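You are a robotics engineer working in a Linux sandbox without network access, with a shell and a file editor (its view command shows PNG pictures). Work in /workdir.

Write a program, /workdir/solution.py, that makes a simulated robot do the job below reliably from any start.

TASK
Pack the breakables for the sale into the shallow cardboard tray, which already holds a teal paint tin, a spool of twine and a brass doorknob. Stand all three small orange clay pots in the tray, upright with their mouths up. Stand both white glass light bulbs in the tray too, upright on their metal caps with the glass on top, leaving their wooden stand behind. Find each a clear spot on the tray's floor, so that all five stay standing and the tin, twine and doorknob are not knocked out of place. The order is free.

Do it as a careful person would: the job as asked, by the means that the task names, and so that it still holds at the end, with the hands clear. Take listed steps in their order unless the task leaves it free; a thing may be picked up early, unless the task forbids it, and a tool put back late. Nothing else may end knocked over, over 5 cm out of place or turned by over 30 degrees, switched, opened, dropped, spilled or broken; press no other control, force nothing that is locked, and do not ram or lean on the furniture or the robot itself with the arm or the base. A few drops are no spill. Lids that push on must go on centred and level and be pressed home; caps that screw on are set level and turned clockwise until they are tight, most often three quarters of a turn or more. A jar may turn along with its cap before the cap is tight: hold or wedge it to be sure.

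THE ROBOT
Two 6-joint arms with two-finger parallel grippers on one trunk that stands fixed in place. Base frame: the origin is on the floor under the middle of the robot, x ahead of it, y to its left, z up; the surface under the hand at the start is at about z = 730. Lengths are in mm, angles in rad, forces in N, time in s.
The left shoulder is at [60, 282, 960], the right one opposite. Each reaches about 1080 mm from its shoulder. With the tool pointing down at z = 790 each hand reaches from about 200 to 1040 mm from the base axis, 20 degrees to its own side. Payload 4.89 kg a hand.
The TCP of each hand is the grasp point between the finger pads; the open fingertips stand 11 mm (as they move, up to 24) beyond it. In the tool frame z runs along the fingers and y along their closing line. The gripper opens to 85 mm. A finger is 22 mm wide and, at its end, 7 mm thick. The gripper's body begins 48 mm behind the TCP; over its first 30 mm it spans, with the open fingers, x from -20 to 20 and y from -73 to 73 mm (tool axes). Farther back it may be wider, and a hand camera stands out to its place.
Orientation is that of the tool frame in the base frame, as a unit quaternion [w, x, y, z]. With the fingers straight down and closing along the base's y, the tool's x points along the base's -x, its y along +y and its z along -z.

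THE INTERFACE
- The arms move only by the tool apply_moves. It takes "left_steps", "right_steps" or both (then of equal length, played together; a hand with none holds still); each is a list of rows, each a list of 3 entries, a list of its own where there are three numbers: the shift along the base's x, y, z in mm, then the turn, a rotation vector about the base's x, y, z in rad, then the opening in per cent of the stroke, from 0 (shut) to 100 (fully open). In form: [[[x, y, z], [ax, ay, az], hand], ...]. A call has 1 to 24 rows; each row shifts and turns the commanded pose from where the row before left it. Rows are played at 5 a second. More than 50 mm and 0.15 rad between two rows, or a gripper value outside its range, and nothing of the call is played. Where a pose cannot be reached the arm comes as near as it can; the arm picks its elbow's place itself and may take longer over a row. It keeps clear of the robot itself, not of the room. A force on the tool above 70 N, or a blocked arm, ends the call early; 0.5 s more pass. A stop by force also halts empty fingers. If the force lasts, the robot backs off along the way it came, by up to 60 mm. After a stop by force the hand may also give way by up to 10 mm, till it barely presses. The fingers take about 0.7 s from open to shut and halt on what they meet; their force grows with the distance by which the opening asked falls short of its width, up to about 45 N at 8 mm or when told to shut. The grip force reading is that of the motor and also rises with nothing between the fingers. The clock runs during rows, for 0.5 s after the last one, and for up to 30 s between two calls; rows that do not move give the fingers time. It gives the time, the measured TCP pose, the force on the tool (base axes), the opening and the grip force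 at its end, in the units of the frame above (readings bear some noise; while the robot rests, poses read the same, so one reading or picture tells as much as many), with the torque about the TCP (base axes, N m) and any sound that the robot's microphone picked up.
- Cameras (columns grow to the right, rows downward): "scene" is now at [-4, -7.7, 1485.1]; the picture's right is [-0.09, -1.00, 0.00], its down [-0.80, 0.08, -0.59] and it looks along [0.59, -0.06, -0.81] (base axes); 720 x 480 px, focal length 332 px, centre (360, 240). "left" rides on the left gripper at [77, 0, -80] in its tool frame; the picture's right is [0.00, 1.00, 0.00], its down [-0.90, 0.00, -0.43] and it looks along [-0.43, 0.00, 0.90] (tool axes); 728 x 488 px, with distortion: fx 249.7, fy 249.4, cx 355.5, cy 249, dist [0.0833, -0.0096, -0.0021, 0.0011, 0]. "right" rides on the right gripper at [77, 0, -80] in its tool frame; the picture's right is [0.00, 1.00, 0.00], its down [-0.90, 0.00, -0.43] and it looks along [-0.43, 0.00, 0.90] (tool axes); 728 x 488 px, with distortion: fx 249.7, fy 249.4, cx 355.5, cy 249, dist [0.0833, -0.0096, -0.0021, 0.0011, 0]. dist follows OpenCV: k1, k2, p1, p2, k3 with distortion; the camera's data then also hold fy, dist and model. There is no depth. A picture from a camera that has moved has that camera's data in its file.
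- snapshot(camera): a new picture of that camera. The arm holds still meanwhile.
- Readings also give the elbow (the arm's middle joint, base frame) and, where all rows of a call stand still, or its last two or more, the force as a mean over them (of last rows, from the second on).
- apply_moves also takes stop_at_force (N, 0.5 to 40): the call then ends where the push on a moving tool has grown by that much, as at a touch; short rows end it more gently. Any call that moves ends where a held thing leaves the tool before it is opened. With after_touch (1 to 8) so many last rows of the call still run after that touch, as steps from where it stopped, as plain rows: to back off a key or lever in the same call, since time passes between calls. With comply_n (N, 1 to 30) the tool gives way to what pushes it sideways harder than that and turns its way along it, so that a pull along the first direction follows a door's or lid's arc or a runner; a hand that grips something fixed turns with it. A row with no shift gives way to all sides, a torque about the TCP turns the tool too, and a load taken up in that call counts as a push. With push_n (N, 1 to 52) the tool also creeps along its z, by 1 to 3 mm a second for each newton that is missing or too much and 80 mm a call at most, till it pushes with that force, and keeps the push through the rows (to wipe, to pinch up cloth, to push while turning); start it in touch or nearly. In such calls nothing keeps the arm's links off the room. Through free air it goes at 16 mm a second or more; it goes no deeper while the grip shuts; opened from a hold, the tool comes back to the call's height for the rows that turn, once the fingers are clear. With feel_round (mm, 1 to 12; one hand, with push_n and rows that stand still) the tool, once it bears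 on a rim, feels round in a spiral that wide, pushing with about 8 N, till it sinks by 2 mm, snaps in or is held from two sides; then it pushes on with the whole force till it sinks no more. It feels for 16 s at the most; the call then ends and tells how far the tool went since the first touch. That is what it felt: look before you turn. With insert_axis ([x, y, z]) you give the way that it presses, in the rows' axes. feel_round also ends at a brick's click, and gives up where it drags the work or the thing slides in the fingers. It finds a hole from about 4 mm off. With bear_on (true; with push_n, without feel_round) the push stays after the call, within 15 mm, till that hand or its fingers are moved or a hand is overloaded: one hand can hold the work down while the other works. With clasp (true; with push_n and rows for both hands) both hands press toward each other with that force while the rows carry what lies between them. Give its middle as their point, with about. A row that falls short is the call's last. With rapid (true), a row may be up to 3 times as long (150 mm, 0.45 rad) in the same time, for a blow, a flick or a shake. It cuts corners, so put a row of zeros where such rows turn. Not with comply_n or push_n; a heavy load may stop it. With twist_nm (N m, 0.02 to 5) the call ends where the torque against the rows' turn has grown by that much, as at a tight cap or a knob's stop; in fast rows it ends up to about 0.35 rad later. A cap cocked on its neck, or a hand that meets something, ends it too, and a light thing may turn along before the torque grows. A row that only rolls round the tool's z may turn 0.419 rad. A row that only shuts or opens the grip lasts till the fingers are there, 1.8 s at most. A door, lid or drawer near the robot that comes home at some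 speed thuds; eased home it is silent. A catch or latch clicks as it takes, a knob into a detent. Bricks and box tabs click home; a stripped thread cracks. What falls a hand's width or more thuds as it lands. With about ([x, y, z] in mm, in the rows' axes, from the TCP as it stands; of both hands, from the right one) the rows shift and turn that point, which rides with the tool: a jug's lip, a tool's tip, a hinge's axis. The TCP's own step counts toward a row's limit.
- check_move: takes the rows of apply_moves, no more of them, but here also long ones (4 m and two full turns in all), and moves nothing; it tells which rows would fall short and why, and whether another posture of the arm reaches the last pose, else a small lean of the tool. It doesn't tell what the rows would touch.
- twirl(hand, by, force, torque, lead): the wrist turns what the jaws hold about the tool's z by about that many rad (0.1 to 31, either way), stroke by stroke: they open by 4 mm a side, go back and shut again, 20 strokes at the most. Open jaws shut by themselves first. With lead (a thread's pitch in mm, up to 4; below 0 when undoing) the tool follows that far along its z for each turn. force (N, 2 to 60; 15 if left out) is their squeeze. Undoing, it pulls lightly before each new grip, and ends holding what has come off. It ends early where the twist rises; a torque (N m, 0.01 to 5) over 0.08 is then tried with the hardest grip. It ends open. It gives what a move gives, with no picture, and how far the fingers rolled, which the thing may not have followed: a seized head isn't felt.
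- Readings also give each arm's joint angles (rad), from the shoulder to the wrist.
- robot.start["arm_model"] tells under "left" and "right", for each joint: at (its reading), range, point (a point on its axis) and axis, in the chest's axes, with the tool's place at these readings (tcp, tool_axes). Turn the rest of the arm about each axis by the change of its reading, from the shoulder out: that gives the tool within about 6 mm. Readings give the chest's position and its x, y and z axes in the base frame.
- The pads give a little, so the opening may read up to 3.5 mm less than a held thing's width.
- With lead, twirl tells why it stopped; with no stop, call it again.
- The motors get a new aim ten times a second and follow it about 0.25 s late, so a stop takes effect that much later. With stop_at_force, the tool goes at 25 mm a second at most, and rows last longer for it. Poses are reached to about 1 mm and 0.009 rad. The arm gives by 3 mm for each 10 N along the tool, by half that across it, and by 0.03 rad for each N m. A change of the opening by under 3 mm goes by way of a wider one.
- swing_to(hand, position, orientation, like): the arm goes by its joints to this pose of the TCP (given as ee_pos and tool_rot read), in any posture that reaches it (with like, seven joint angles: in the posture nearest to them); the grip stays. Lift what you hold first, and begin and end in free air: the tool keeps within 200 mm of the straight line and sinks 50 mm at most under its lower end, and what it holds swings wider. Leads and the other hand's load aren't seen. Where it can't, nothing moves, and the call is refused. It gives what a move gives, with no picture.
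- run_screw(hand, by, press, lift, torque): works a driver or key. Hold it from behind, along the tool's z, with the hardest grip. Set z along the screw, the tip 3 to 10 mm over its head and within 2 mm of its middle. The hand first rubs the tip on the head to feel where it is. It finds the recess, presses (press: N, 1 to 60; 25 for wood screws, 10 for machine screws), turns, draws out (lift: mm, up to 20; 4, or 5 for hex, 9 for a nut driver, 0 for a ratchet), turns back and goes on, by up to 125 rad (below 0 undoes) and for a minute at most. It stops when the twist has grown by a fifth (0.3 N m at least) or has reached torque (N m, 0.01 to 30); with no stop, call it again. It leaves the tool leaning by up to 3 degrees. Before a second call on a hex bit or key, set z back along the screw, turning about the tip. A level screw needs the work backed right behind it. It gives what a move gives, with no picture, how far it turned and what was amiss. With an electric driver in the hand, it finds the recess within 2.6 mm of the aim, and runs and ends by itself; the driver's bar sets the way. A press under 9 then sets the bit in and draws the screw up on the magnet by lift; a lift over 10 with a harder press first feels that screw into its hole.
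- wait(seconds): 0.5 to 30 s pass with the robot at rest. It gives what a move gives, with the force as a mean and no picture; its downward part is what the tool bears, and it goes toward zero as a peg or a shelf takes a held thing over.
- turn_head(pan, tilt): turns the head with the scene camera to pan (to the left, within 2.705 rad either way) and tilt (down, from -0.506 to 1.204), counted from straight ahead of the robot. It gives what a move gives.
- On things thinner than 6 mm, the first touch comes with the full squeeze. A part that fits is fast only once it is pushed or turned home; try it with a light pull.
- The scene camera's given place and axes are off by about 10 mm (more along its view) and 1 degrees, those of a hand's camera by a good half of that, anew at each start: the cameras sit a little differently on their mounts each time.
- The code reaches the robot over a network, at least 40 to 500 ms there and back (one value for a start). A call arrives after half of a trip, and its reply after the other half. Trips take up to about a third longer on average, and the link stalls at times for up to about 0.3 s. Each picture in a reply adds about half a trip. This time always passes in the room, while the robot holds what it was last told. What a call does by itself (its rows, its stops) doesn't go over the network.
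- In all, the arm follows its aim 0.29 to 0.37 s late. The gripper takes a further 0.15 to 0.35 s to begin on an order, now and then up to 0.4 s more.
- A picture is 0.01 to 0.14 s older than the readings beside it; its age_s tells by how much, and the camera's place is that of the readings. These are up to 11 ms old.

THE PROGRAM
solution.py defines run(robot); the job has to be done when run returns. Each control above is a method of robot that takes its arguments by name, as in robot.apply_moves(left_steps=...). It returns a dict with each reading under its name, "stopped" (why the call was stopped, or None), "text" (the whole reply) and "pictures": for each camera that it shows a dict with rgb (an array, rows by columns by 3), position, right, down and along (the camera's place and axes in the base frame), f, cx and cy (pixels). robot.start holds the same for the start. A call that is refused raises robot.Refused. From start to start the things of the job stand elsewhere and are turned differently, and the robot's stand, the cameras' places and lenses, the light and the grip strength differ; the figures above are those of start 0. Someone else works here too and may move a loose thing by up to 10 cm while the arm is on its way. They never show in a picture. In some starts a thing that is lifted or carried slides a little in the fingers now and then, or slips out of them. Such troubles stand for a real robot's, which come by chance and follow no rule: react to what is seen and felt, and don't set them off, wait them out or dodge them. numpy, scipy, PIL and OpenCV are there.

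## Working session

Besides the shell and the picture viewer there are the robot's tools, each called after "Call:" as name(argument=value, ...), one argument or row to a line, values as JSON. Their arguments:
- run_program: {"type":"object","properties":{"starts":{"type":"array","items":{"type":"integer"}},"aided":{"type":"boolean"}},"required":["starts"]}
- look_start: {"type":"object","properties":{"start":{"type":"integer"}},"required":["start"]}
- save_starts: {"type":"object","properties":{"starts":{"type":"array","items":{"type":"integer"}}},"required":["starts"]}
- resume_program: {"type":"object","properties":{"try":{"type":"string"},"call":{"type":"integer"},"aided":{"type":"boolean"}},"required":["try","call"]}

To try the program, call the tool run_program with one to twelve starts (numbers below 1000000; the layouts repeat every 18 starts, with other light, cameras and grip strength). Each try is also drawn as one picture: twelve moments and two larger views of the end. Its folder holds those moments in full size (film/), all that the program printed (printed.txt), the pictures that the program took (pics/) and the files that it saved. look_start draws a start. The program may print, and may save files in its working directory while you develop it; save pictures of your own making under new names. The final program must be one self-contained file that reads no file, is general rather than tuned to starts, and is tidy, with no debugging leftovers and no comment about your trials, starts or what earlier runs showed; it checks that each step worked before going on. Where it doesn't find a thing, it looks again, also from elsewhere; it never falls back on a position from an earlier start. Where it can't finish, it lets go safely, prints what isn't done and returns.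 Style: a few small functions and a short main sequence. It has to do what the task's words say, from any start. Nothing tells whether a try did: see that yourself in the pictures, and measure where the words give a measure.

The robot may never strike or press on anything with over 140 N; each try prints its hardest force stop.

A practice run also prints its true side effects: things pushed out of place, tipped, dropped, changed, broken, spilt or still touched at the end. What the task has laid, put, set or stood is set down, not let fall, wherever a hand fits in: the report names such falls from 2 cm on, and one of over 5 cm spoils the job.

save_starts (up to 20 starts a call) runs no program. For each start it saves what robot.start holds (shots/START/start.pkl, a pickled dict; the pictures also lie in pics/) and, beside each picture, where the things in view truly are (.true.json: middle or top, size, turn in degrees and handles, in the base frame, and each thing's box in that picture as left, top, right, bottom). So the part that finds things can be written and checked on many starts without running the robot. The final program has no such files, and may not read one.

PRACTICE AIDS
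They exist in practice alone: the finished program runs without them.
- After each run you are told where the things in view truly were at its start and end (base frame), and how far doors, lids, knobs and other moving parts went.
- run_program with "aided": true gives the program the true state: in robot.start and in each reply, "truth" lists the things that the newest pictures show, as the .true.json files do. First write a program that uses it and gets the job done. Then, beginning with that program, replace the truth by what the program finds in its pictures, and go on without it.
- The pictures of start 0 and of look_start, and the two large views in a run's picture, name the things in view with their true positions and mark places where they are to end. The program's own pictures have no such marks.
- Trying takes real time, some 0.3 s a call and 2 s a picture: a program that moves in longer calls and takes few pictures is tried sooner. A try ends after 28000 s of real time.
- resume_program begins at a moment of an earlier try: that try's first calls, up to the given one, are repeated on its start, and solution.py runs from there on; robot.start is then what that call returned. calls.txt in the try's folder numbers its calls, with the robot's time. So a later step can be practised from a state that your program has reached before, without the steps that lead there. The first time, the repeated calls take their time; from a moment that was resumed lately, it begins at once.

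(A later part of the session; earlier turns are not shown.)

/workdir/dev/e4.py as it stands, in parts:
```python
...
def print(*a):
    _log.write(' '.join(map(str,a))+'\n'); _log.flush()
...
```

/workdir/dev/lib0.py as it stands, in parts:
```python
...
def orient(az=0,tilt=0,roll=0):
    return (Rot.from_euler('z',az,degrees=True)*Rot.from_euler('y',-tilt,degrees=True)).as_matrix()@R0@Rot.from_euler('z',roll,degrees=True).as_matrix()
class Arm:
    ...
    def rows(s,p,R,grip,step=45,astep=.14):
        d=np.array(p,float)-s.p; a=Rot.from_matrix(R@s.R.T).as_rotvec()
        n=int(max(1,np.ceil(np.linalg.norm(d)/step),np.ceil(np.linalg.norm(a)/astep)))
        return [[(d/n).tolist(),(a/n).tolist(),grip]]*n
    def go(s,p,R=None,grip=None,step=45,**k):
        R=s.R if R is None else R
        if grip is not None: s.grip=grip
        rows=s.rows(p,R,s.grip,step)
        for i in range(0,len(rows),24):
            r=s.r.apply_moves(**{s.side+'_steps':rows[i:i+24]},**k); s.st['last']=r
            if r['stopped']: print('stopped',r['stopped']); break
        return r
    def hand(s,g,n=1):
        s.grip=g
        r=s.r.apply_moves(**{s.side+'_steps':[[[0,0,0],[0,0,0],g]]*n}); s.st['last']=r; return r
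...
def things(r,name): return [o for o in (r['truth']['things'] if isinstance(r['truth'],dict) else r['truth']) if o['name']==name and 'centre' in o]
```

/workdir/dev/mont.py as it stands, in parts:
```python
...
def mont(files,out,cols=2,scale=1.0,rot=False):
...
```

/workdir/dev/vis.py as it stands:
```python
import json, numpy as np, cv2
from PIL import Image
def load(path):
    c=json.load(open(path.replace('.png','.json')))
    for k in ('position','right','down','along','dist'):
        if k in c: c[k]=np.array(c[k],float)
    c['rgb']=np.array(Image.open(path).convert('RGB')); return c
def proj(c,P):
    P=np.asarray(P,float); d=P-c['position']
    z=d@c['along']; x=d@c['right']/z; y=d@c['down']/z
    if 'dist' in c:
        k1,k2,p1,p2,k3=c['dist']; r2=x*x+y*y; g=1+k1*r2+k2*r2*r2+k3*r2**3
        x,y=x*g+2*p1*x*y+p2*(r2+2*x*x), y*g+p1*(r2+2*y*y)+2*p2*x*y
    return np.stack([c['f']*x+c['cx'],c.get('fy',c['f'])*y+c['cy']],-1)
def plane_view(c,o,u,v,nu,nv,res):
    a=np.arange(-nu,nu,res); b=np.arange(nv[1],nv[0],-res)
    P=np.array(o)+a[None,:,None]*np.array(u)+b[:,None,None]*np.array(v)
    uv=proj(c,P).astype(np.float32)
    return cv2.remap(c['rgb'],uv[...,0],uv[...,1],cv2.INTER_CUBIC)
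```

```bash
cd /workdir; df -h . | tail -1; cat > dev/c1.py <<'EOF'
import json
META=[]
def snap(robot,cam,tag,st):
    r=robot.snapshot(camera=cam)
    META.append(dict(cam=cam,tag=tag,truth=r['truth'],read={k:v for k,v in st['last'].items() if k.startswith(cam) and 'steps' not in k}))
    json.dump(META,open('meta.json','w')); return r
def both(robot,st,L,Rr,p,az,tilt):
    a=L.rows(p,orient(az,tilt),100); b=Rr.rows([p[0],-p[1],p[2]],orient(-az,tilt),100)
    z=[[[0,0,0],[0,0,0],100]]; n=max(len(a),len(b))+2
    st['last']=robot.apply_moves(left_steps=a+z*(n-len(a)),right_steps=b+z*(n-len(b)))
def near(robot,cam,name,p,tag,st):
    r=snap(robot,cam,tag,st)
    if not things(r,name): r=snap(robot,'scene','scene2',st)
    o=min(things(r,name),key=lambda o:np.linalg.norm(np.array(o['centre'][:2])-p[:2]))
    return np.array(o['centre']),o['tilt']
def run(robot):
    st={'last':robot.start}
    L=Arm(robot,'left',st); Rr=Arm(robot,'right',st)
    park={'left':[520,480,1000],'right':[520,-480,1000]}
    T=np.array([o['top'] for o in robot.start['truth'] if o['name']=='cob tray' and 'top' in o][0])
    pots=sorted([np.array(o['centre']) for o in things(robot.start,'clay pot')],key=lambda p:p[1])
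    bulbs=[np.array(o['centre']) for o in things(robot.start,'light bulb')]
    for p,az,tilt in (([520,280,950],-55,-10),([500,440,950],45,5),([520,420,1030],0,-15)):
        both(robot,st,L,Rr,p,az,tilt); snap(robot,'left','cal',st); snap(robot,'right','cal',st)
    snap(robot,'scene','scene',st)
    def over(A,xy,h,tag):
        R=orient(0,-15); cam=R@np.array([77,0,-80]); A.go(np.array([xy[0],xy[1],h])-cam,R); A.hand(A.grip); return snap(robot,A.side,tag,st)
    over(L,T,1120,'tray'); L.go(park['left'],orient())
    for p,spot in zip(pots,([-62,-35],[-62,122],[5,44])):
        A=Rr if p[1]<T[1] else L
        sg=1 if spot[1]<0 else -1
        Rp=Rot.from_euler('x',-10*sg,degrees=True).as_matrix()@orient(); off=np.array([0,33.5*sg,0]); z=Rp[:,2]
        A.grip=35
        over(A,p,990,'over pot')
        for attempt in range(3):
            g=p+off+[0,0,30]
            A.go(g-70*z,Rp,grip=35); A.go(g-55*z)
            q,tl=near(robot,A.side,'clay pot',p,'pre pot',st)
            if tl>20: break
            if np.linalg.norm(q-p)>3: p=q; continue
            A.go(g,step=15); A.hand(0,2)
            S=np.array([T[0]+spot[0],T[1]+spot[1],0])+off
            r=A.go(A.p+[0,0,85])
            if not r['stopped']: r=A.go(S+[0,0,880])
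            if not r['stopped']: snap(robot,A.side,'held pot',st); r=A.go(S+[0,0,820])
            if r['stopped'] or r[A.side+'_width']<3:
                A.hand(35,3); p,tl=near(robot,A.side,'clay pot',A.p,'lost pot',st); A.go(A.p+[0,0,60]); continue
            A.go(S+[0,0,785],step=4,stop_at_force=3)
            A.hand(25); A.go(A.p-40*z); A.go(A.p+[0,0,60]); break
        if A is Rr: A.go(park['right'],orient())
    for p,spot in zip(bulbs,([68,118],[66,-5])):
        A=L
        az=np.degrees(np.arctan2(p[1]-282,p[0]-60))
        R=orient(az,32); z=R[:,2]
        g=np.array([p[0],p[1],p[2]+23.])
        A.go(g-70*z+[-60,0,80],R,grip=86); A.hand(86); snap(robot,'left','far bulb',st)
        A.go(g-75*z); A.go(g-70*z)
        q,tl=near(robot,A.side,'light bulb',p,'pre bulb',st)
        A.go(g,step=15); A.go(g); A.hand(58,2)
        r=A.go(A.p+[0,0,35],step=10)
        if not r['stopped']: r=A.go(A.p+[-50,0,50])
        if not r['stopped']: r=A.go([T[0]+spot[0],T[1]+spot[1],895],orient(0,32))
        snap(robot,'left','held bulb',st)
        if not r['stopped']: r=A.go([T[0]+spot[0],T[1]+spot[1],825])
        if r['stopped'] or r[A.side+'_width']<53: A.go(A.p+[0,0,60]); continue
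        A.go([T[0]+spot[0],T[1]+spot[1],795],step=3,stop_at_force=2)
        A.hand(84,2); A.go(A.p-60*A.R[:,2]); A.go(A.p+[0,0,70])
    over(L,T,1120,'end')
EOF
sed -i "s/print('stopped',r\['stopped'\]); break/break/" dev/lib0.py
cat dev/lib0.py dev/c1.py > solution.py
```

```text
/dev/vda        252G  1.7G   80G   3% /
```

Call:
run_program(
  starts=[0,1,2,4,7,8,12,14,16,17],
  aided=true,
)

```text
start 0: the program ran to its end; ended at 154 s after 102 calls; force stops 0; side effects: none; picture: runs/007_start0/film.png
truly, at the start (base frame, mm): clay pot middle [402.0, -361.0, 765.0], turned -80.0 degrees; cob tray top [475.0, -50.0, 734.0], turned -90.0 degrees; clay pot middle [359.0, 392.0, 765.0], turned -117.0 degrees; clay pot middle [538.0, 389.0, 765.0], turned 6.0 degrees; light bulb middle [900.0, 70.0, 788.0], turned -90.0 degrees; light bulb middle [900.0, -10.0, 788.0], turned -90.0 degrees; enamel tin middle [543.0, -175.0, 783.0], turned 180.0 degrees; twine spool middle [400.0, -185.0, 764.0], turned 180.0 degrees; brass doorknob middle [467.0, -190.0, 764.0], turned 180.0 degrees; right screw middle [720.0, 275.0, 806.0], slid to 0.0 (shut 0.0, open 24.0); left screw middle [720.0, 385.0, 806.0], slid to 0.0 (shut 0.0, open 24.0); chair leg middle [625.0, -390.0, 750.0], turned -90.0 degrees; screw block middle [720.0, 330.0, 760.0], turned -90.0 degrees; cob tray middle [475.0, -50.0, 757.0], turned -90.0 degrees; chair rail middle [710.0, -391.0, 742.0], turned 176.0 degrees; long screwdriver middle [659.0, -61.0, 742.0], turned -85.0 degrees
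truly, at the end (base frame, mm): clay pot middle [414.0, -85.0, 769.0], turned -71.0 degrees; cob tray top [475.0, -50.0, 734.0], turned -90.0 degrees; clay pot middle [483.0, -5.0, 769.0], turned -112.0 degrees; clay pot middle [414.0, 70.0, 769.0], turned 8.0 degrees; light bulb middle [542.0, 67.0, 784.0], turned -76.0 degrees; light bulb middle [540.0, -54.0, 784.0], turned -71.0 degrees; enamel tin middle [543.0, -175.0, 783.0], turned 180.0 degrees; twine spool middle [400.0, -185.0, 764.0], turned 180.0 degrees; brass doorknob middle [467.0, -190.0, 764.0], turned 180.0 degrees; chair leg middle [625.0, -390.0, 750.0], turned -90.0 degrees; cob tray middle [475.0, -50.0, 757.0], turned -90.0 degrees; long screwdriver middle [659.0, -61.0, 742.0], turned -85.0 degrees; earth strap middle [670.0, -600.0, 737.0], turned -95.0 degrees; chair rail middle [710.0, -391.0, 742.0], turned 176.0 degrees; sale ticket middle [650.0, 120.0, 731.0], turned -92.0 degrees; right screw middle [720.0, 275.0, 806.0], slid to 0.0 (shut 0.0, open 24.0)
truly, parts that move: right screw slides from 0 (shut) to 24 (open) mm: 0 at the start, 0 to 0 on the way, 0 at the end; left screw slides from 0 (shut) to 24 (open) mm: 0 at the start, 0 to 0 on the way, 0 at the end; cash box lock turns from 0 (shut) to 90 (open) degrees: 0 at the start, 0 to 0 on the way, 0 at the end; bulb tester test key slides from 0 (shut) to 4 (open) mm: -0 at the start, -0 to -0 on the way, -0 at the end; cell tester probe slides from 0 (shut) to 22 (open) mm: -0 at the start, -0 to -0 on the way, -0 at the end

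start 1: the program ran to its end; ended at 140 s after 105 calls; force stops 0; side effects: none; picture: runs/007_start1/film.png
truly, at the start (base frame, mm): clay pot middle [477.0, -471.0, 765.0], turned 106.0 degrees; cob tray top [475.0, -100.0, 734.0], turned -90.0 degrees; clay pot middle [353.0, 204.0, 765.0], turned -102.0 degrees; clay pot middle [563.0, 187.0, 765.0], turned 176.0 degrees; light bulb middle [900.0, 20.0, 788.0], turned -90.0 degrees; light bulb middle [900.0, -60.0, 788.0], turned -90.0 degrees; enamel tin middle [543.0, -225.0, 783.0], turned 180.0 degrees; twine spool middle [400.0, -235.0, 764.0], turned 180.0 degrees; brass doorknob middle [467.0, -240.0, 764.0], turned 180.0 degrees; right screw middle [720.0, 225.0, 806.0], slid to 0.0 (shut 0.0, open 24.0); left screw middle [720.0, 335.0, 806.0], slid to 0.0 (shut 0.0, open 24.0); screw block middle [720.0, 280.0, 760.0], turned -90.0 degrees; chair leg middle [625.0, -440.0, 750.0], turned -90.0 degrees; chair rail middle [710.0, -441.0, 742.0], turned 176.0 degrees; sale ticket middle [650.0, 70.0, 731.0], turned -92.0 degrees; long screwdriver middle [659.0, -111.0, 742.0], turned -85.0 degrees
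truly, at the end (base frame, mm): clay pot middle [415.0, -134.0, 769.0], turned 109.0 degrees; cob tray top [475.0, -100.0, 734.0], turned -90.0 degrees; clay pot middle [479.0, -57.0, 769.0], turned -104.0 degrees; clay pot middle [413.0, 22.0, 769.0], turned 170.0 degrees; light bulb middle [542.0, 18.0, 784.0], turned -73.0 degrees; light bulb middle [543.0, -106.0, 784.0], turned -62.0 degrees; enamel tin middle [543.0, -225.0, 783.0], turned 180.0 degrees; twine spool middle [400.0, -235.0, 764.0], turned 180.0 degrees; brass doorknob middle [467.0, -240.0, 764.0], turned 180.0 degrees; chair leg middle [625.0, -440.0, 750.0], turned -90.0 degrees; cob tray middle [475.0, -100.0, 757.0], turned -90.0 degrees; long screwdriver middle [659.0, -111.0, 742.0], turned -85.0 degrees; chair rail middle [710.0, -441.0, 742.0], turned 176.0 degrees; earth strap middle [670.0, -650.0, 737.0], turned -95.0 degrees; sale ticket middle [650.0, 70.0, 731.0], turned -92.0 degrees
truly, parts that move: right screw slides from 0 (shut) to 24 (open) mm: 0 at the start, 0 to 0 on the way, 0 at the end; left screw slides from 0 (shut) to 24 (open) mm: 0 at the start, 0 to 0 on the way, 0 at the end; cash box lock turns from 0 (shut) to 90 (open) degrees: 0 at the start, 0 to 0 on the way, 0 at the end; bulb tester test key slides from 0 (shut) to 4 (open) mm: -0 at the start, -0 to -0 on the way, -0 at the end; cell tester probe slides from 0 (shut) to 22 (open) mm: -0 at the start, -0 to -0 on the way, -0 at the end

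start 2: the program ran to its end; ended at 131 s after 102 calls; force stops 0; side effects: none; picture: runs/007_start2/film.png
truly, at the start (base frame, mm): clay pot middle [533.0, -557.0, 765.0], turned -71.0 degrees; cob tray top [475.0, -100.0, 734.0], turned -90.0 degrees; clay pot middle [453.0, 244.0, 765.0], turned -27.0 degrees; clay pot middle [424.0, 424.0, 765.0], turned 145.0 degrees; light bulb middle [900.0, 20.0, 788.0], turned -90.0 degrees; light bulb middle [900.0, -60.0, 788.0], turned -90.0 degrees; enamel tin middle [543.0, -225.0, 783.0], turned 180.0 degrees; twine spool middle [400.0, -235.0, 764.0], turned 180.0 degrees; brass doorknob middle [467.0, -240.0, 764.0], turned 180.0 degrees; left screw middle [720.0, 335.0, 806.0], slid to 0.0 (shut 0.0, open 24.0); right screw middle [720.0, 225.0, 806.0], slid to 0.0 (shut 0.0, open 24.0); screw block middle [720.0, 280.0, 760.0], turned -90.0 degrees; cob tray middle [475.0, -100.0, 757.0], turned -90.0 degrees; dead battery box middle [760.0, 490.0, 767.0], turned -90.0 degrees; torch battery middle [894.0, 250.0, 760.0], turned -84.0 degrees; long screwdriver middle [659.0, -111.0, 742.0], turned -85.0 degrees
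truly, at the end (base frame, mm): clay pot middle [414.0, -136.0, 769.0], turned -70.0 degrees; cob tray top [475.0, -100.0, 734.0], turned -90.0 degrees; clay pot middle [414.0, 23.0, 769.0], turned -23.0 degrees; clay pot middle [480.0, -57.0, 769.0], turned 149.0 degrees; light bulb middle [544.0, 17.0, 784.0], turned -73.0 degrees; light bulb middle [541.0, -104.0, 784.0], turned -68.0 degrees; enamel tin middle [543.0, -225.0, 783.0], turned 180.0 degrees; twine spool middle [400.0, -235.0, 764.0], turned 180.0 degrees; brass doorknob middle [467.0, -240.0, 764.0], turned 180.0 degrees; chair leg middle [625.0, -440.0, 750.0], turned -90.0 degrees; cob tray middle [475.0, -100.0, 757.0], turned -90.0 degrees; long screwdriver middle [659.0, -111.0, 742.0], turned -85.0 degrees; chair rail middle [710.0, -441.0, 742.0], turned 176.0 degrees; earth strap middle [670.0, -650.0, 737.0], turned -95.0 degrees; sale ticket middle [650.0, 70.0, 731.0], turned -92.0 degrees; right screw middle [720.0, 225.0, 806.0], slid to 0.0 (shut 0.0, open 24.0)
truly, parts that move: left screw slides from 0 (shut) to 24 (open) mm: 0 at the start, 0 to 0 on the way, 0 at the end; right screw slides from 0 (shut) to 24 (open) mm: 0 at the start, 0 to 0 on the way, 0 at the end; cash box lock turns from 0 (shut) to 90 (open) degrees: 0 at the start, 0 to 0 on the way, 0 at the end; bulb tester test key slides from 0 (shut) to 4 (open) mm: -0 at the start, -0 to -0 on the way, -0 at the end; cell tester probe slides from 0 (shut) to 22 (open) mm: -0 at the start, -0 to -0 on the way, -0 at the end

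start 4: the program ran to its end; ended at 162 s after 102 calls; force stops 0; side effects: none; picture: runs/007_start4/film.png
truly, at the start (base frame, mm): clay pot middle [424.0, -469.0, 765.0], turned 166.0 degrees; cob tray top [475.0, -100.0, 734.0], turned -90.0 degrees; clay pot middle [566.0, 243.0, 765.0], turned 92.0 degrees; clay pot middle [505.0, 379.0, 765.0], turned -108.0 degrees; light bulb middle [900.0, 20.0, 788.0], turned -90.0 degrees; light bulb middle [900.0, -60.0, 788.0], turned -90.0 degrees; enamel tin middle [543.0, -225.0, 783.0], turned 180.0 degrees; twine spool middle [400.0, -235.0, 764.0], turned 180.0 degrees; brass doorknob middle [467.0, -240.0, 764.0], turned 180.0 degrees; chair rail middle [710.0, -441.0, 742.0], turned 176.0 degrees; chair leg middle [625.0, -440.0, 750.0], turned -90.0 degrees; iron weight middle [900.0, -300.0, 764.0], turned -90.0 degrees; iron weight middle [900.0, -230.0, 759.0], turned -90.0 degrees; right screw middle [720.0, 225.0, 806.0], slid to 0.0 (shut 0.0, open 24.0); long screwdriver middle [659.0, -111.0, 742.0], turned -85.0 degrees; iron weight middle [900.0, -160.0, 754.0], turned -90.0 degrees
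truly, at the end (base frame, mm): clay pot middle [413.0, -135.0, 769.0], turned 165.0 degrees; cob tray top [475.0, -100.0, 734.0], turned -90.0 degrees; clay pot middle [413.0, 23.0, 769.0], turned 93.0 degrees; clay pot middle [481.0, -56.0, 769.0], turned -111.0 degrees; light bulb middle [544.0, 19.0, 784.0], turned -72.0 degrees; light bulb middle [540.0, -106.0, 784.0], turned -68.0 degrees; enamel tin middle [543.0, -225.0, 783.0], turned 180.0 degrees; twine spool middle [400.0, -235.0, 764.0], turned 180.0 degrees; brass doorknob middle [467.0, -240.0, 764.0], turned 180.0 degrees; chair leg middle [625.0, -440.0, 750.0], turned -90.0 degrees; cob tray middle [475.0, -100.0, 757.0], turned -90.0 degrees; long screwdriver middle [659.0, -111.0, 742.0], turned -85.0 degrees; chair rail middle [710.0, -441.0, 742.0], turned 176.0 degrees; earth strap middle [670.0, -650.0, 737.0], turned -95.0 degrees; sale ticket middle [650.0, 70.0, 731.0], turned -92.0 degrees; right screw middle [720.0, 225.0, 806.0], slid to 0.0 (shut 0.0, open 24.0)
truly, parts that move: right screw slides from 0 (shut) to 24 (open) mm: 0 at the start, 0 to 0 on the way, 0 at the end; left screw slides from 0 (shut) to 24 (open) mm: 0 at the start, 0 to 0 on the way, 0 at the end; cash box lock turns from 0 (shut) to 90 (open) degrees: 0 at the start, 0 to 0 on the way, 0 at the end; bulb tester test key slides from 0 (shut) to 4 (open) mm: -0 at the start, -0 to -0 on the way, -0 at the end; cell tester probe slides from 0 (shut) to 22 (open) mm: -0 at the start, -0 to -0 on the way, -0 at the end

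start 7: the program ran to its end; ended at 128 s after 102 calls; force stops 0; side effects: none; picture: runs/007_start7/film.png
truly, at the start (base frame, mm): clay pot middle [363.0, -564.0, 765.0], turned 91.0 degrees; cob tray top [475.0, -50.0, 734.0], turned -90.0 degrees; clay pot middle [376.0, 358.0, 765.0], turned 146.0 degrees; clay pot middle [543.0, 231.0, 765.0], turned 118.0 degrees; light bulb middle [900.0, 70.0, 788.0], turned -90.0 degrees; light bulb middle [900.0, -10.0, 788.0], turned -90.0 degrees; enamel tin middle [543.0, -175.0, 783.0], turned 180.0 degrees; twine spool middle [400.0, -185.0, 764.0], turned 180.0 degrees; brass doorknob middle [467.0, -190.0, 764.0], turned 180.0 degrees; right screw middle [720.0, 275.0, 806.0], slid to 0.0 (shut 0.0, open 24.0); left screw middle [720.0, 385.0, 806.0], slid to 0.0 (shut 0.0, open 24.0); screw block middle [720.0, 330.0, 760.0], turned -90.0 degrees; chair leg middle [625.0, -390.0, 750.0], turned -90.0 degrees; cob tray middle [475.0, -50.0, 757.0], turned -90.0 degrees; sale ticket middle [650.0, 120.0, 731.0], turned -92.0 degrees; long screwdriver middle [659.0, -61.0, 742.0], turned -85.0 degrees
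truly, at the end (base frame, mm): clay pot middle [414.0, -88.0, 769.0], turned 92.0 degrees; cob tray top [475.0, -50.0, 734.0], turned -90.0 degrees; clay pot middle [479.0, -6.0, 769.0], turned 150.0 degrees; clay pot middle [413.0, 70.0, 769.0], turned 114.0 degrees; light bulb middle [542.0, 69.0, 784.0], turned -76.0 degrees; light bulb middle [541.0, -58.0, 784.0], turned -71.0 degrees; enamel tin middle [543.0, -175.0, 783.0], turned 180.0 degrees; twine spool middle [400.0, -185.0, 764.0], turned 180.0 degrees; brass doorknob middle [467.0, -190.0, 764.0], turned 180.0 degrees; chair leg middle [625.0, -390.0, 750.0], turned -90.0 degrees; cob tray middle [475.0, -50.0, 757.0], turned -90.0 degrees; long screwdriver middle [659.0, -61.0, 742.0], turned -85.0 degrees; earth strap middle [670.0, -600.0, 737.0], turned -95.0 degrees; chair rail middle [710.0, -391.0, 742.0], turned 176.0 degrees; sale ticket middle [650.0, 120.0, 731.0], turned -92.0 degrees; right screw middle [720.0, 275.0, 806.0], slid to 0.0 (shut 0.0, open 24.0)
truly, parts that move: right screw slides from 0 (shut) to 24 (open) mm: 0 at the start, 0 to 0 on the way, 0 at the end; left screw slides from 0 (shut) to 24 (open) mm: 0 at the start, 0 to 0 on the way, 0 at the end; cash box lock turns from 0 (shut) to 90 (open) degrees: 0 at the start, 0 to 0 on the way, 0 at the end; bulb tester test key slides from 0 (shut) to 4 (open) mm: -0 at the start, -0 to -0 on the way, -0 at the end; cell tester probe slides from 0 (shut) to 22 (open) mm: -0 at the start, -0 to -0 on the way, -0 at the end

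start 8: the program ran to its end; ended at 146 s after 102 calls; force stops 0; side effects: none; picture: runs/007_start8/film.png
truly, at the start (base frame, mm): clay pot middle [527.0, -375.0, 765.0], turned 78.0 degrees; cob tray top [475.0, 0.0, 734.0], turned -90.0 degrees; clay pot middle [407.0, 389.0, 765.0], turned 27.0 degrees; clay pot middle [480.0, 522.0, 765.0], turned -24.0 degrees; light bulb middle [900.0, 120.0, 788.0], turned -90.0 degrees; light bulb middle [900.0, 40.0, 788.0], turned -90.0 degrees; enamel tin middle [543.0, -125.0, 783.0], turned 180.0 degrees; twine spool middle [400.0, -135.0, 764.0], turned 180.0 degrees; brass doorknob middle [467.0, -140.0, 764.0], turned 180.0 degrees; right screw middle [720.0, 325.0, 806.0], slid to 0.0 (shut 0.0, open 24.0); left screw middle [720.0, 435.0, 806.0], slid to 0.0 (shut 0.0, open 24.0); screw block middle [720.0, 380.0, 760.0], turned -90.0 degrees; long screwdriver middle [659.0, -11.0, 742.0], turned -85.0 degrees; sale ticket middle [650.0, 170.0, 731.0], turned -92.0 degrees; cob tray middle [475.0, 0.0, 757.0], turned -90.0 degrees; chair leg middle [625.0, -340.0, 750.0], turned -90.0 degrees
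truly, at the end (base frame, mm): clay pot middle [413.0, -35.0, 769.0], turned 78.0 degrees; cob tray top [475.0, 0.0, 734.0], turned -90.0 degrees; clay pot middle [415.0, 123.0, 769.0], turned 23.0 degrees; clay pot middle [479.0, 45.0, 769.0], turned -24.0 degrees; light bulb middle [543.0, 117.0, 784.0], turned -79.0 degrees; light bulb middle [542.0, -7.0, 784.0], turned -74.0 degrees; enamel tin middle [543.0, -125.0, 783.0], turned 180.0 degrees; twine spool middle [400.0, -135.0, 764.0], turned 180.0 degrees; brass doorknob middle [467.0, -140.0, 764.0], turned 180.0 degrees; cob tray middle [475.0, 0.0, 757.0], turned -90.0 degrees; chair leg middle [625.0, -340.0, 750.0], turned -90.0 degrees; long screwdriver middle [659.0, -11.0, 742.0], turned -85.0 degrees; earth strap middle [670.0, -550.0, 737.0], turned -95.0 degrees; chair rail middle [710.0, -341.0, 742.0], turned 176.0 degrees; sale ticket middle [650.0, 170.0, 731.0], turned -92.0 degrees; right screw middle [720.0, 325.0, 806.0], slid to 0.0 (shut 0.0, open 24.0)
truly, parts that move: right screw slides from 0 (shut) to 24 (open) mm: 0 at the start, 0 to 0 on the way, 0 at the end; left screw slides from 0 (shut) to 24 (open) mm: 0 at the start, 0 to 0 on the way, 0 at the end; cash box lock turns from 0 (shut) to 90 (open) degrees: 0 at the start, 0 to 0 on the way, 0 at the end; bulb tester test key slides from 0 (shut) to 4 (open) mm: -0 at the start, -0 to -0 on the way, -0 at the end; cell tester probe slides from 0 (shut) to 22 (open) mm: -0 at the start, -0 to -0 on the way, -0 at the end

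start 12: the program ran to its end; ended at 151 s after 102 calls; force stops 0; side effects: none; picture: runs/007_start12/film.png
truly, at the start (base frame, mm): clay pot middle [367.0, -411.0, 765.0], turned -64.0 degrees; cob tray top [475.0, -100.0, 734.0], turned -90.0 degrees; clay pot middle [365.0, 273.0, 765.0], turned -77.0 degrees; clay pot middle [591.0, 468.0, 765.0], turned 66.0 degrees; light bulb middle [900.0, 20.0, 788.0], turned -90.0 degrees; light bulb middle [900.0, -60.0, 788.0], turned -90.0 degrees; enamel tin middle [543.0, -225.0, 783.0], turned 180.0 degrees; twine spool middle [400.0, -235.0, 764.0], turned 180.0 degrees; brass doorknob middle [467.0, -240.0, 764.0], turned 180.0 degrees; left screw middle [720.0, 335.0, 806.0], slid to 0.0 (shut 0.0, open 24.0); right screw middle [720.0, 225.0, 806.0], slid to 0.0 (shut 0.0, open 24.0); screw block middle [720.0, 280.0, 760.0], turned -90.0 degrees; chair leg middle [625.0, -440.0, 750.0], turned -90.0 degrees; chair rail middle [710.0, -441.0, 742.0], turned 176.0 degrees; dead battery box middle [760.0, 490.0, 767.0], turned -90.0 degrees; sold stamp middle [640.0, 570.0, 769.0], turned -100.0 degrees
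truly, at the end (base frame, mm): clay pot middle [413.0, -135.0, 769.0], turned -66.0 degrees; cob tray top [475.0, -100.0, 734.0], turned -90.0 degrees; clay pot middle [412.0, 22.0, 769.0], turned -74.0 degrees; clay pot middle [480.0, -55.0, 769.0], turned 68.0 degrees; light bulb middle [543.0, 17.0, 784.0], turned -72.0 degrees; light bulb middle [541.0, -104.0, 784.0], turned -68.0 degrees; enamel tin middle [543.0, -225.0, 783.0], turned 180.0 degrees; twine spool middle [400.0, -235.0, 764.0], turned 180.0 degrees; brass doorknob middle [467.0, -240.0, 764.0], turned 180.0 degrees; chair leg middle [625.0, -440.0, 750.0], turned -90.0 degrees; cob tray middle [475.0, -100.0, 757.0], turned -90.0 degrees; long screwdriver middle [659.0, -111.0, 742.0], turned -85.0 degrees; chair rail middle [710.0, -441.0, 742.0], turned 176.0 degrees; earth strap middle [670.0, -650.0, 737.0], turned -95.0 degrees; sale ticket middle [650.0, 70.0, 731.0], turned -92.0 degrees; right screw middle [720.0, 225.0, 806.0], slid to 0.0 (shut 0.0, open 24.0)
truly, parts that move: left screw slides from 0 (shut) to 24 (open) mm: 0 at the start, 0 to 0 on the way, 0 at the end; right screw slides from 0 (shut) to 24 (open) mm: 0 at the start, 0 to 0 on the way, 0 at the end; cash box lock turns from 0 (shut) to 90 (open) degrees: 0 at the start, 0 to 0 on the way, 0 at the end; driver trigger slides from 0 (shut) to 4 (open) mm: -0 at the start, -0 to -0 on the way, -0 at the end; bulb tester test key slides from 0 (shut) to 4 (open) mm: -0 at the start, -0 to -0 on the way, -0 at the end; cell tester probe slides from 0 (shut) to 22 (open) mm: -0 at the start, -0 to -0 on the way, -0 at the end

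start 14: the program ran to its end; ended at 151 s after 105 calls; force stops 0; side effects: none; picture: runs/007_start14/film.png
truly, at the start (base frame, mm): clay pot middle [504.0, -442.0, 765.0], turned -151.0 degrees; cob tray top [525.0, 0.0, 734.0], turned -90.0 degrees; clay pot middle [446.0, 383.0, 765.0], turned 93.0 degrees; clay pot middle [584.0, 539.0, 765.0], turned -79.0 degrees; light bulb middle [950.0, 120.0, 788.0], turned -90.0 degrees; light bulb middle [950.0, 40.0, 788.0], turned -90.0 degrees; enamel tin middle [593.0, -125.0, 783.0], turned 180.0 degrees; twine spool middle [450.0, -135.0, 764.0], turned 180.0 degrees; brass doorknob middle [517.0, -140.0, 764.0], turned 180.0 degrees; chair leg middle [675.0, -340.0, 750.0], turned -90.0 degrees; right screw middle [770.0, 325.0, 806.0], slid to 0.0 (shut 0.0, open 24.0); left screw middle [770.0, 435.0, 806.0], slid to 0.0 (shut 0.0, open 24.0); chair rail middle [760.0, -341.0, 742.0], turned 176.0 degrees; long screwdriver middle [709.0, -11.0, 742.0], turned -85.0 degrees; screw block middle [770.0, 380.0, 760.0], turned -90.0 degrees; cob tray middle [525.0, 0.0, 757.0], turned -90.0 degrees
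truly, at the end (base frame, mm): clay pot middle [463.0, -36.0, 769.0], turned -153.0 degrees; cob tray top [525.0, 0.0, 734.0], turned -90.0 degrees; clay pot middle [463.0, 121.0, 769.0], turned 95.0 degrees; clay pot middle [530.0, 44.0, 769.0], turned -79.0 degrees; light bulb middle [590.0, 118.0, 784.0], turned -80.0 degrees; light bulb middle [593.0, -5.0, 784.0], turned -75.0 degrees; enamel tin middle [593.0, -125.0, 783.0], turned 180.0 degrees; twine spool middle [450.0, -135.0, 764.0], turned 180.0 degrees; brass doorknob middle [517.0, -140.0, 764.0], turned 180.0 degrees; cob tray middle [525.0, 0.0, 757.0], turned -90.0 degrees; long screwdriver middle [709.0, -11.0, 742.0], turned -85.0 degrees; chair leg middle [675.0, -340.0, 750.0], turned -90.0 degrees; earth strap middle [720.0, -550.0, 737.0], turned -95.0 degrees; sale ticket middle [700.0, 170.0, 731.0], turned -92.0 degrees; chair rail middle [760.0, -341.0, 742.0], turned 176.0 degrees
truly, parts that move: right screw slides from 0 (shut) to 24 (open) mm: 0 at the start, 0 to 0 on the way, 0 at the end; left screw slides from 0 (shut) to 24 (open) mm: 0 at the start, 0 to 0 on the way, 0 at the end; cash box handle turns from 0 (shut) to 90 (open) degrees: -0 at the start, -0 to -0 on the way, -0 at the end; cash box lock turns from 0 (shut) to 90 (open) degrees: 0 at the start, 0 to 0 on the way, 0 at the end; bulb tester test key slides from 0 (shut) to 4 (open) mm: -0 at the start, -0 to -0 on the way, -0 at the end; cell tester probe slides from 0 (shut) to 22 (open) mm: -0 at the start, -0 to -0 on the way, -0 at the end

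start 16: the program ran to its end; ended at 155 s after 102 calls; force stops 0; side effects: none; picture: runs/007_start16/film.png
truly, at the start (base frame, mm): clay pot middle [456.0, -432.0, 765.0], turned -106.0 degrees; cob tray top [575.0, -50.0, 734.0], turned -90.0 degrees; clay pot middle [461.0, 240.0, 765.0], turned 144.0 degrees; clay pot middle [597.0, 496.0, 765.0], turned -81.0 degrees; light bulb middle [1000.0, 70.0, 788.0], turned -90.0 degrees; light bulb middle [1000.0, -10.0, 788.0], turned -90.0 degrees; enamel tin middle [643.0, -175.0, 783.0], turned 180.0 degrees; twine spool middle [500.0, -185.0, 764.0], turned 180.0 degrees; brass doorknob middle [567.0, -190.0, 764.0], turned 180.0 degrees; cob tray middle [575.0, -50.0, 757.0], turned -90.0 degrees; right screw middle [820.0, 275.0, 806.0], slid to 0.0 (shut 0.0, open 24.0); left screw middle [820.0, 385.0, 806.0], slid to 0.0 (shut 0.0, open 24.0); screw block middle [820.0, 330.0, 760.0], turned -90.0 degrees; sale ticket middle [750.0, 120.0, 731.0], turned -92.0 degrees; long screwdriver middle [759.0, -61.0, 742.0], turned -85.0 degrees; chair leg middle [725.0, -390.0, 750.0], turned -90.0 degrees
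truly, at the end (base frame, mm): clay pot middle [513.0, -84.0, 769.0], turned -107.0 degrees; cob tray top [575.0, -50.0, 734.0], turned -90.0 degrees; clay pot middle [514.0, 74.0, 769.0], turned 146.0 degrees; clay pot middle [580.0, -6.0, 769.0], turned -74.0 degrees; light bulb middle [643.0, 66.0, 784.0], turned -81.0 degrees; light bulb middle [639.0, -53.0, 784.0], turned -73.0 degrees; enamel tin middle [643.0, -175.0, 783.0], turned 180.0 degrees; twine spool middle [500.0, -185.0, 764.0], turned 180.0 degrees; brass doorknob middle [567.0, -190.0, 764.0], turned 180.0 degrees; cob tray middle [575.0, -50.0, 757.0], turned -90.0 degrees; long screwdriver middle [759.0, -61.0, 742.0], turned -85.0 degrees; chair leg middle [725.0, -390.0, 750.0], turned -90.0 degrees; sale ticket middle [750.0, 120.0, 731.0], turned -92.0 degrees; earth strap middle [770.0, -600.0, 737.0], turned -95.0 degrees; chair rail middle [810.0, -391.0, 742.0], turned 176.0 degrees; right screw middle [820.0, 275.0, 806.0], slid to 0.0 (shut 0.0, open 24.0)
truly, parts that move: right screw slides from 0 (shut) to 24 (open) mm: 0 at the start, 0 to 0 on the way, 0 at the end; left screw slides from 0 (shut) to 24 (open) mm: 0 at the start, 0 to 0 on the way, 0 at the end; cash box handle turns from 0 (shut) to 90 (open) degrees: -0 at the start, -0 to -0 on the way, -0 at the end; driver trigger slides from 0 (shut) to 4 (open) mm: -0 at the start, -0 to -0 on the way, -0 at the end; cash box lock turns from 0 (shut) to 90 (open) degrees: 0 at the start, 0 to 0 on the way, 0 at the end; bulb tester test key slides from 0 (shut) to 4 (open) mm: -0 at the start, -0 to -0 on the way, -0 at the end; cell tester probe slides from 0 (shut) to 22 (open) mm: -0 at the start, -0 to -0 on the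 way, -0 at the end

start 17: the program ran to its end; ended at 144 s after 102 calls; force stops 0; side effects: none; picture: runs/007_start17/film.png
truly, at the start (base frame, mm): clay pot middle [535.0, -263.0, 765.0], turned -85.0 degrees; cob tray top [525.0, 0.0, 734.0], turned -90.0 degrees; clay pot middle [399.0, 355.0, 765.0], turned 180.0 degrees; clay pot middle [688.0, 553.0, 765.0], turned 16.0 degrees; light bulb middle [950.0, 120.0, 788.0], turned -90.0 degrees; light bulb middle [950.0, 40.0, 788.0], turned -90.0 degrees; enamel tin middle [593.0, -125.0, 783.0], turned 180.0 degrees; twine spool middle [450.0, -135.0, 764.0], turned 180.0 degrees; brass doorknob middle [517.0, -140.0, 764.0], turned 180.0 degrees; left screw middle [770.0, 435.0, 806.0], slid to 0.0 (shut 0.0, open 24.0); right screw middle [770.0, 325.0, 806.0], slid to 0.0 (shut 0.0, open 24.0); long screwdriver middle [709.0, -11.0, 742.0], turned -85.0 degrees; screw block middle [770.0, 380.0, 760.0], turned -90.0 degrees; chair leg middle [675.0, -340.0, 750.0], turned -90.0 degrees; cob tray middle [525.0, 0.0, 757.0], turned -90.0 degrees; chair rail middle [760.0, -341.0, 742.0], turned 176.0 degrees
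truly, at the end (base frame, mm): clay pot middle [463.0, -38.0, 769.0], turned -80.0 degrees; cob tray top [525.0, 0.0, 734.0], turned -90.0 degrees; clay pot middle [462.0, 119.0, 769.0], turned 173.0 degrees; clay pot middle [529.0, 44.0, 769.0], turned 18.0 degrees; light bulb middle [592.0, 119.0, 784.0], turned -80.0 degrees; light bulb middle [592.0, -6.0, 784.0], turned -75.0 degrees; enamel tin middle [593.0, -125.0, 783.0], turned 180.0 degrees; twine spool middle [450.0, -135.0, 764.0], turned 180.0 degrees; brass doorknob middle [517.0, -140.0, 764.0], turned 180.0 degrees; cob tray middle [525.0, 0.0, 757.0], turned -90.0 degrees; long screwdriver middle [709.0, -11.0, 742.0], turned -85.0 degrees; chair leg middle [675.0, -340.0, 750.0], turned -90.0 degrees; earth strap middle [720.0, -550.0, 737.0], turned -95.0 degrees; sale ticket middle [700.0, 170.0, 731.0], turned -92.0 degrees; chair rail middle [760.0, -341.0, 742.0], turned 176.0 degrees; right screw middle [770.0, 325.0, 806.0], slid to 0.0 (shut 0.0, open 24.0)
truly, parts that move: left screw slides from 0 (shut) to 24 (open) mm: 0 at the start, 0 to 0 on the way, 0 at the end; right screw slides from 0 (shut) to 24 (open) mm: 0 at the start, 0 to 0 on the way, 0 at the end; cash box lock turns from 0 (shut) to 90 (open) degrees: 0 at the start, 0 to 0 on the way, 0 at the end; driver trigger slides from 0 (shut) to 4 (open) mm: -0 at the start, -0 to -0 on the way, -0 at the end; bulb tester test key slides from 0 (shut) to 4 (open) mm: -0 at the start, -0 to -0 on the way, -0 at the end; cell tester probe slides from 0 (shut) to 22 (open) mm: -0 at the start, -0 to -0 on the way, -0 at the end
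```

```bash
cd /workdir; cat > dev/data.py <<'EOF'
import json,glob,os,numpy as np
from vis import load
def run_data(d):
    meta=json.load(open(d+'/meta.json'))
    files=[f for f in sorted(glob.glob(d+'/pics/*.png')) if not os.path.basename(f).startswith('000_')]
    assert len(files)==len(meta),(d,len(files),len(meta))
    for m,f in zip(meta,files):
        assert m['cam'] in f
        m['file']=f
    return meta
def tr(m,name): return [o for o in m['truth'] if o['name']==name and 'centre' in o]
EOF
python3 - <<'EOF'
import sys; sys.path.insert(0,'dev')
from data import *; from mont import mont
M=run_data('runs/007_start17')
print([(i,m['tag']) for i,m in enumerate(M)])
mont([M[i]['file'] for i in (0,1,2,3,4,5,7,8,9,10,17,18,19,21,23)],'v.png',3,0.66,True)
EOF
```

```text
[(0, 'cal'), (1, 'cal'), (2, 'cal'), (3, 'cal'), (4, 'cal'), (5, 'cal'), (6, 'scene'), (7, 'tray'), (8, 'over pot'), (9, 'pre pot'), (10, 'held pot'), (11, 'over pot'), (12, 'pre pot'), (13, 'held pot'), (14, 'over pot'), (15, 'pre pot'), (16, 'held pot'), (17, 'far bulb'), (18, 'pre bulb'), (19, 'held bulb'), (20, 'far bulb'), (21, 'pre bulb'), (22, 'held bulb'), (23, 'end')]
```

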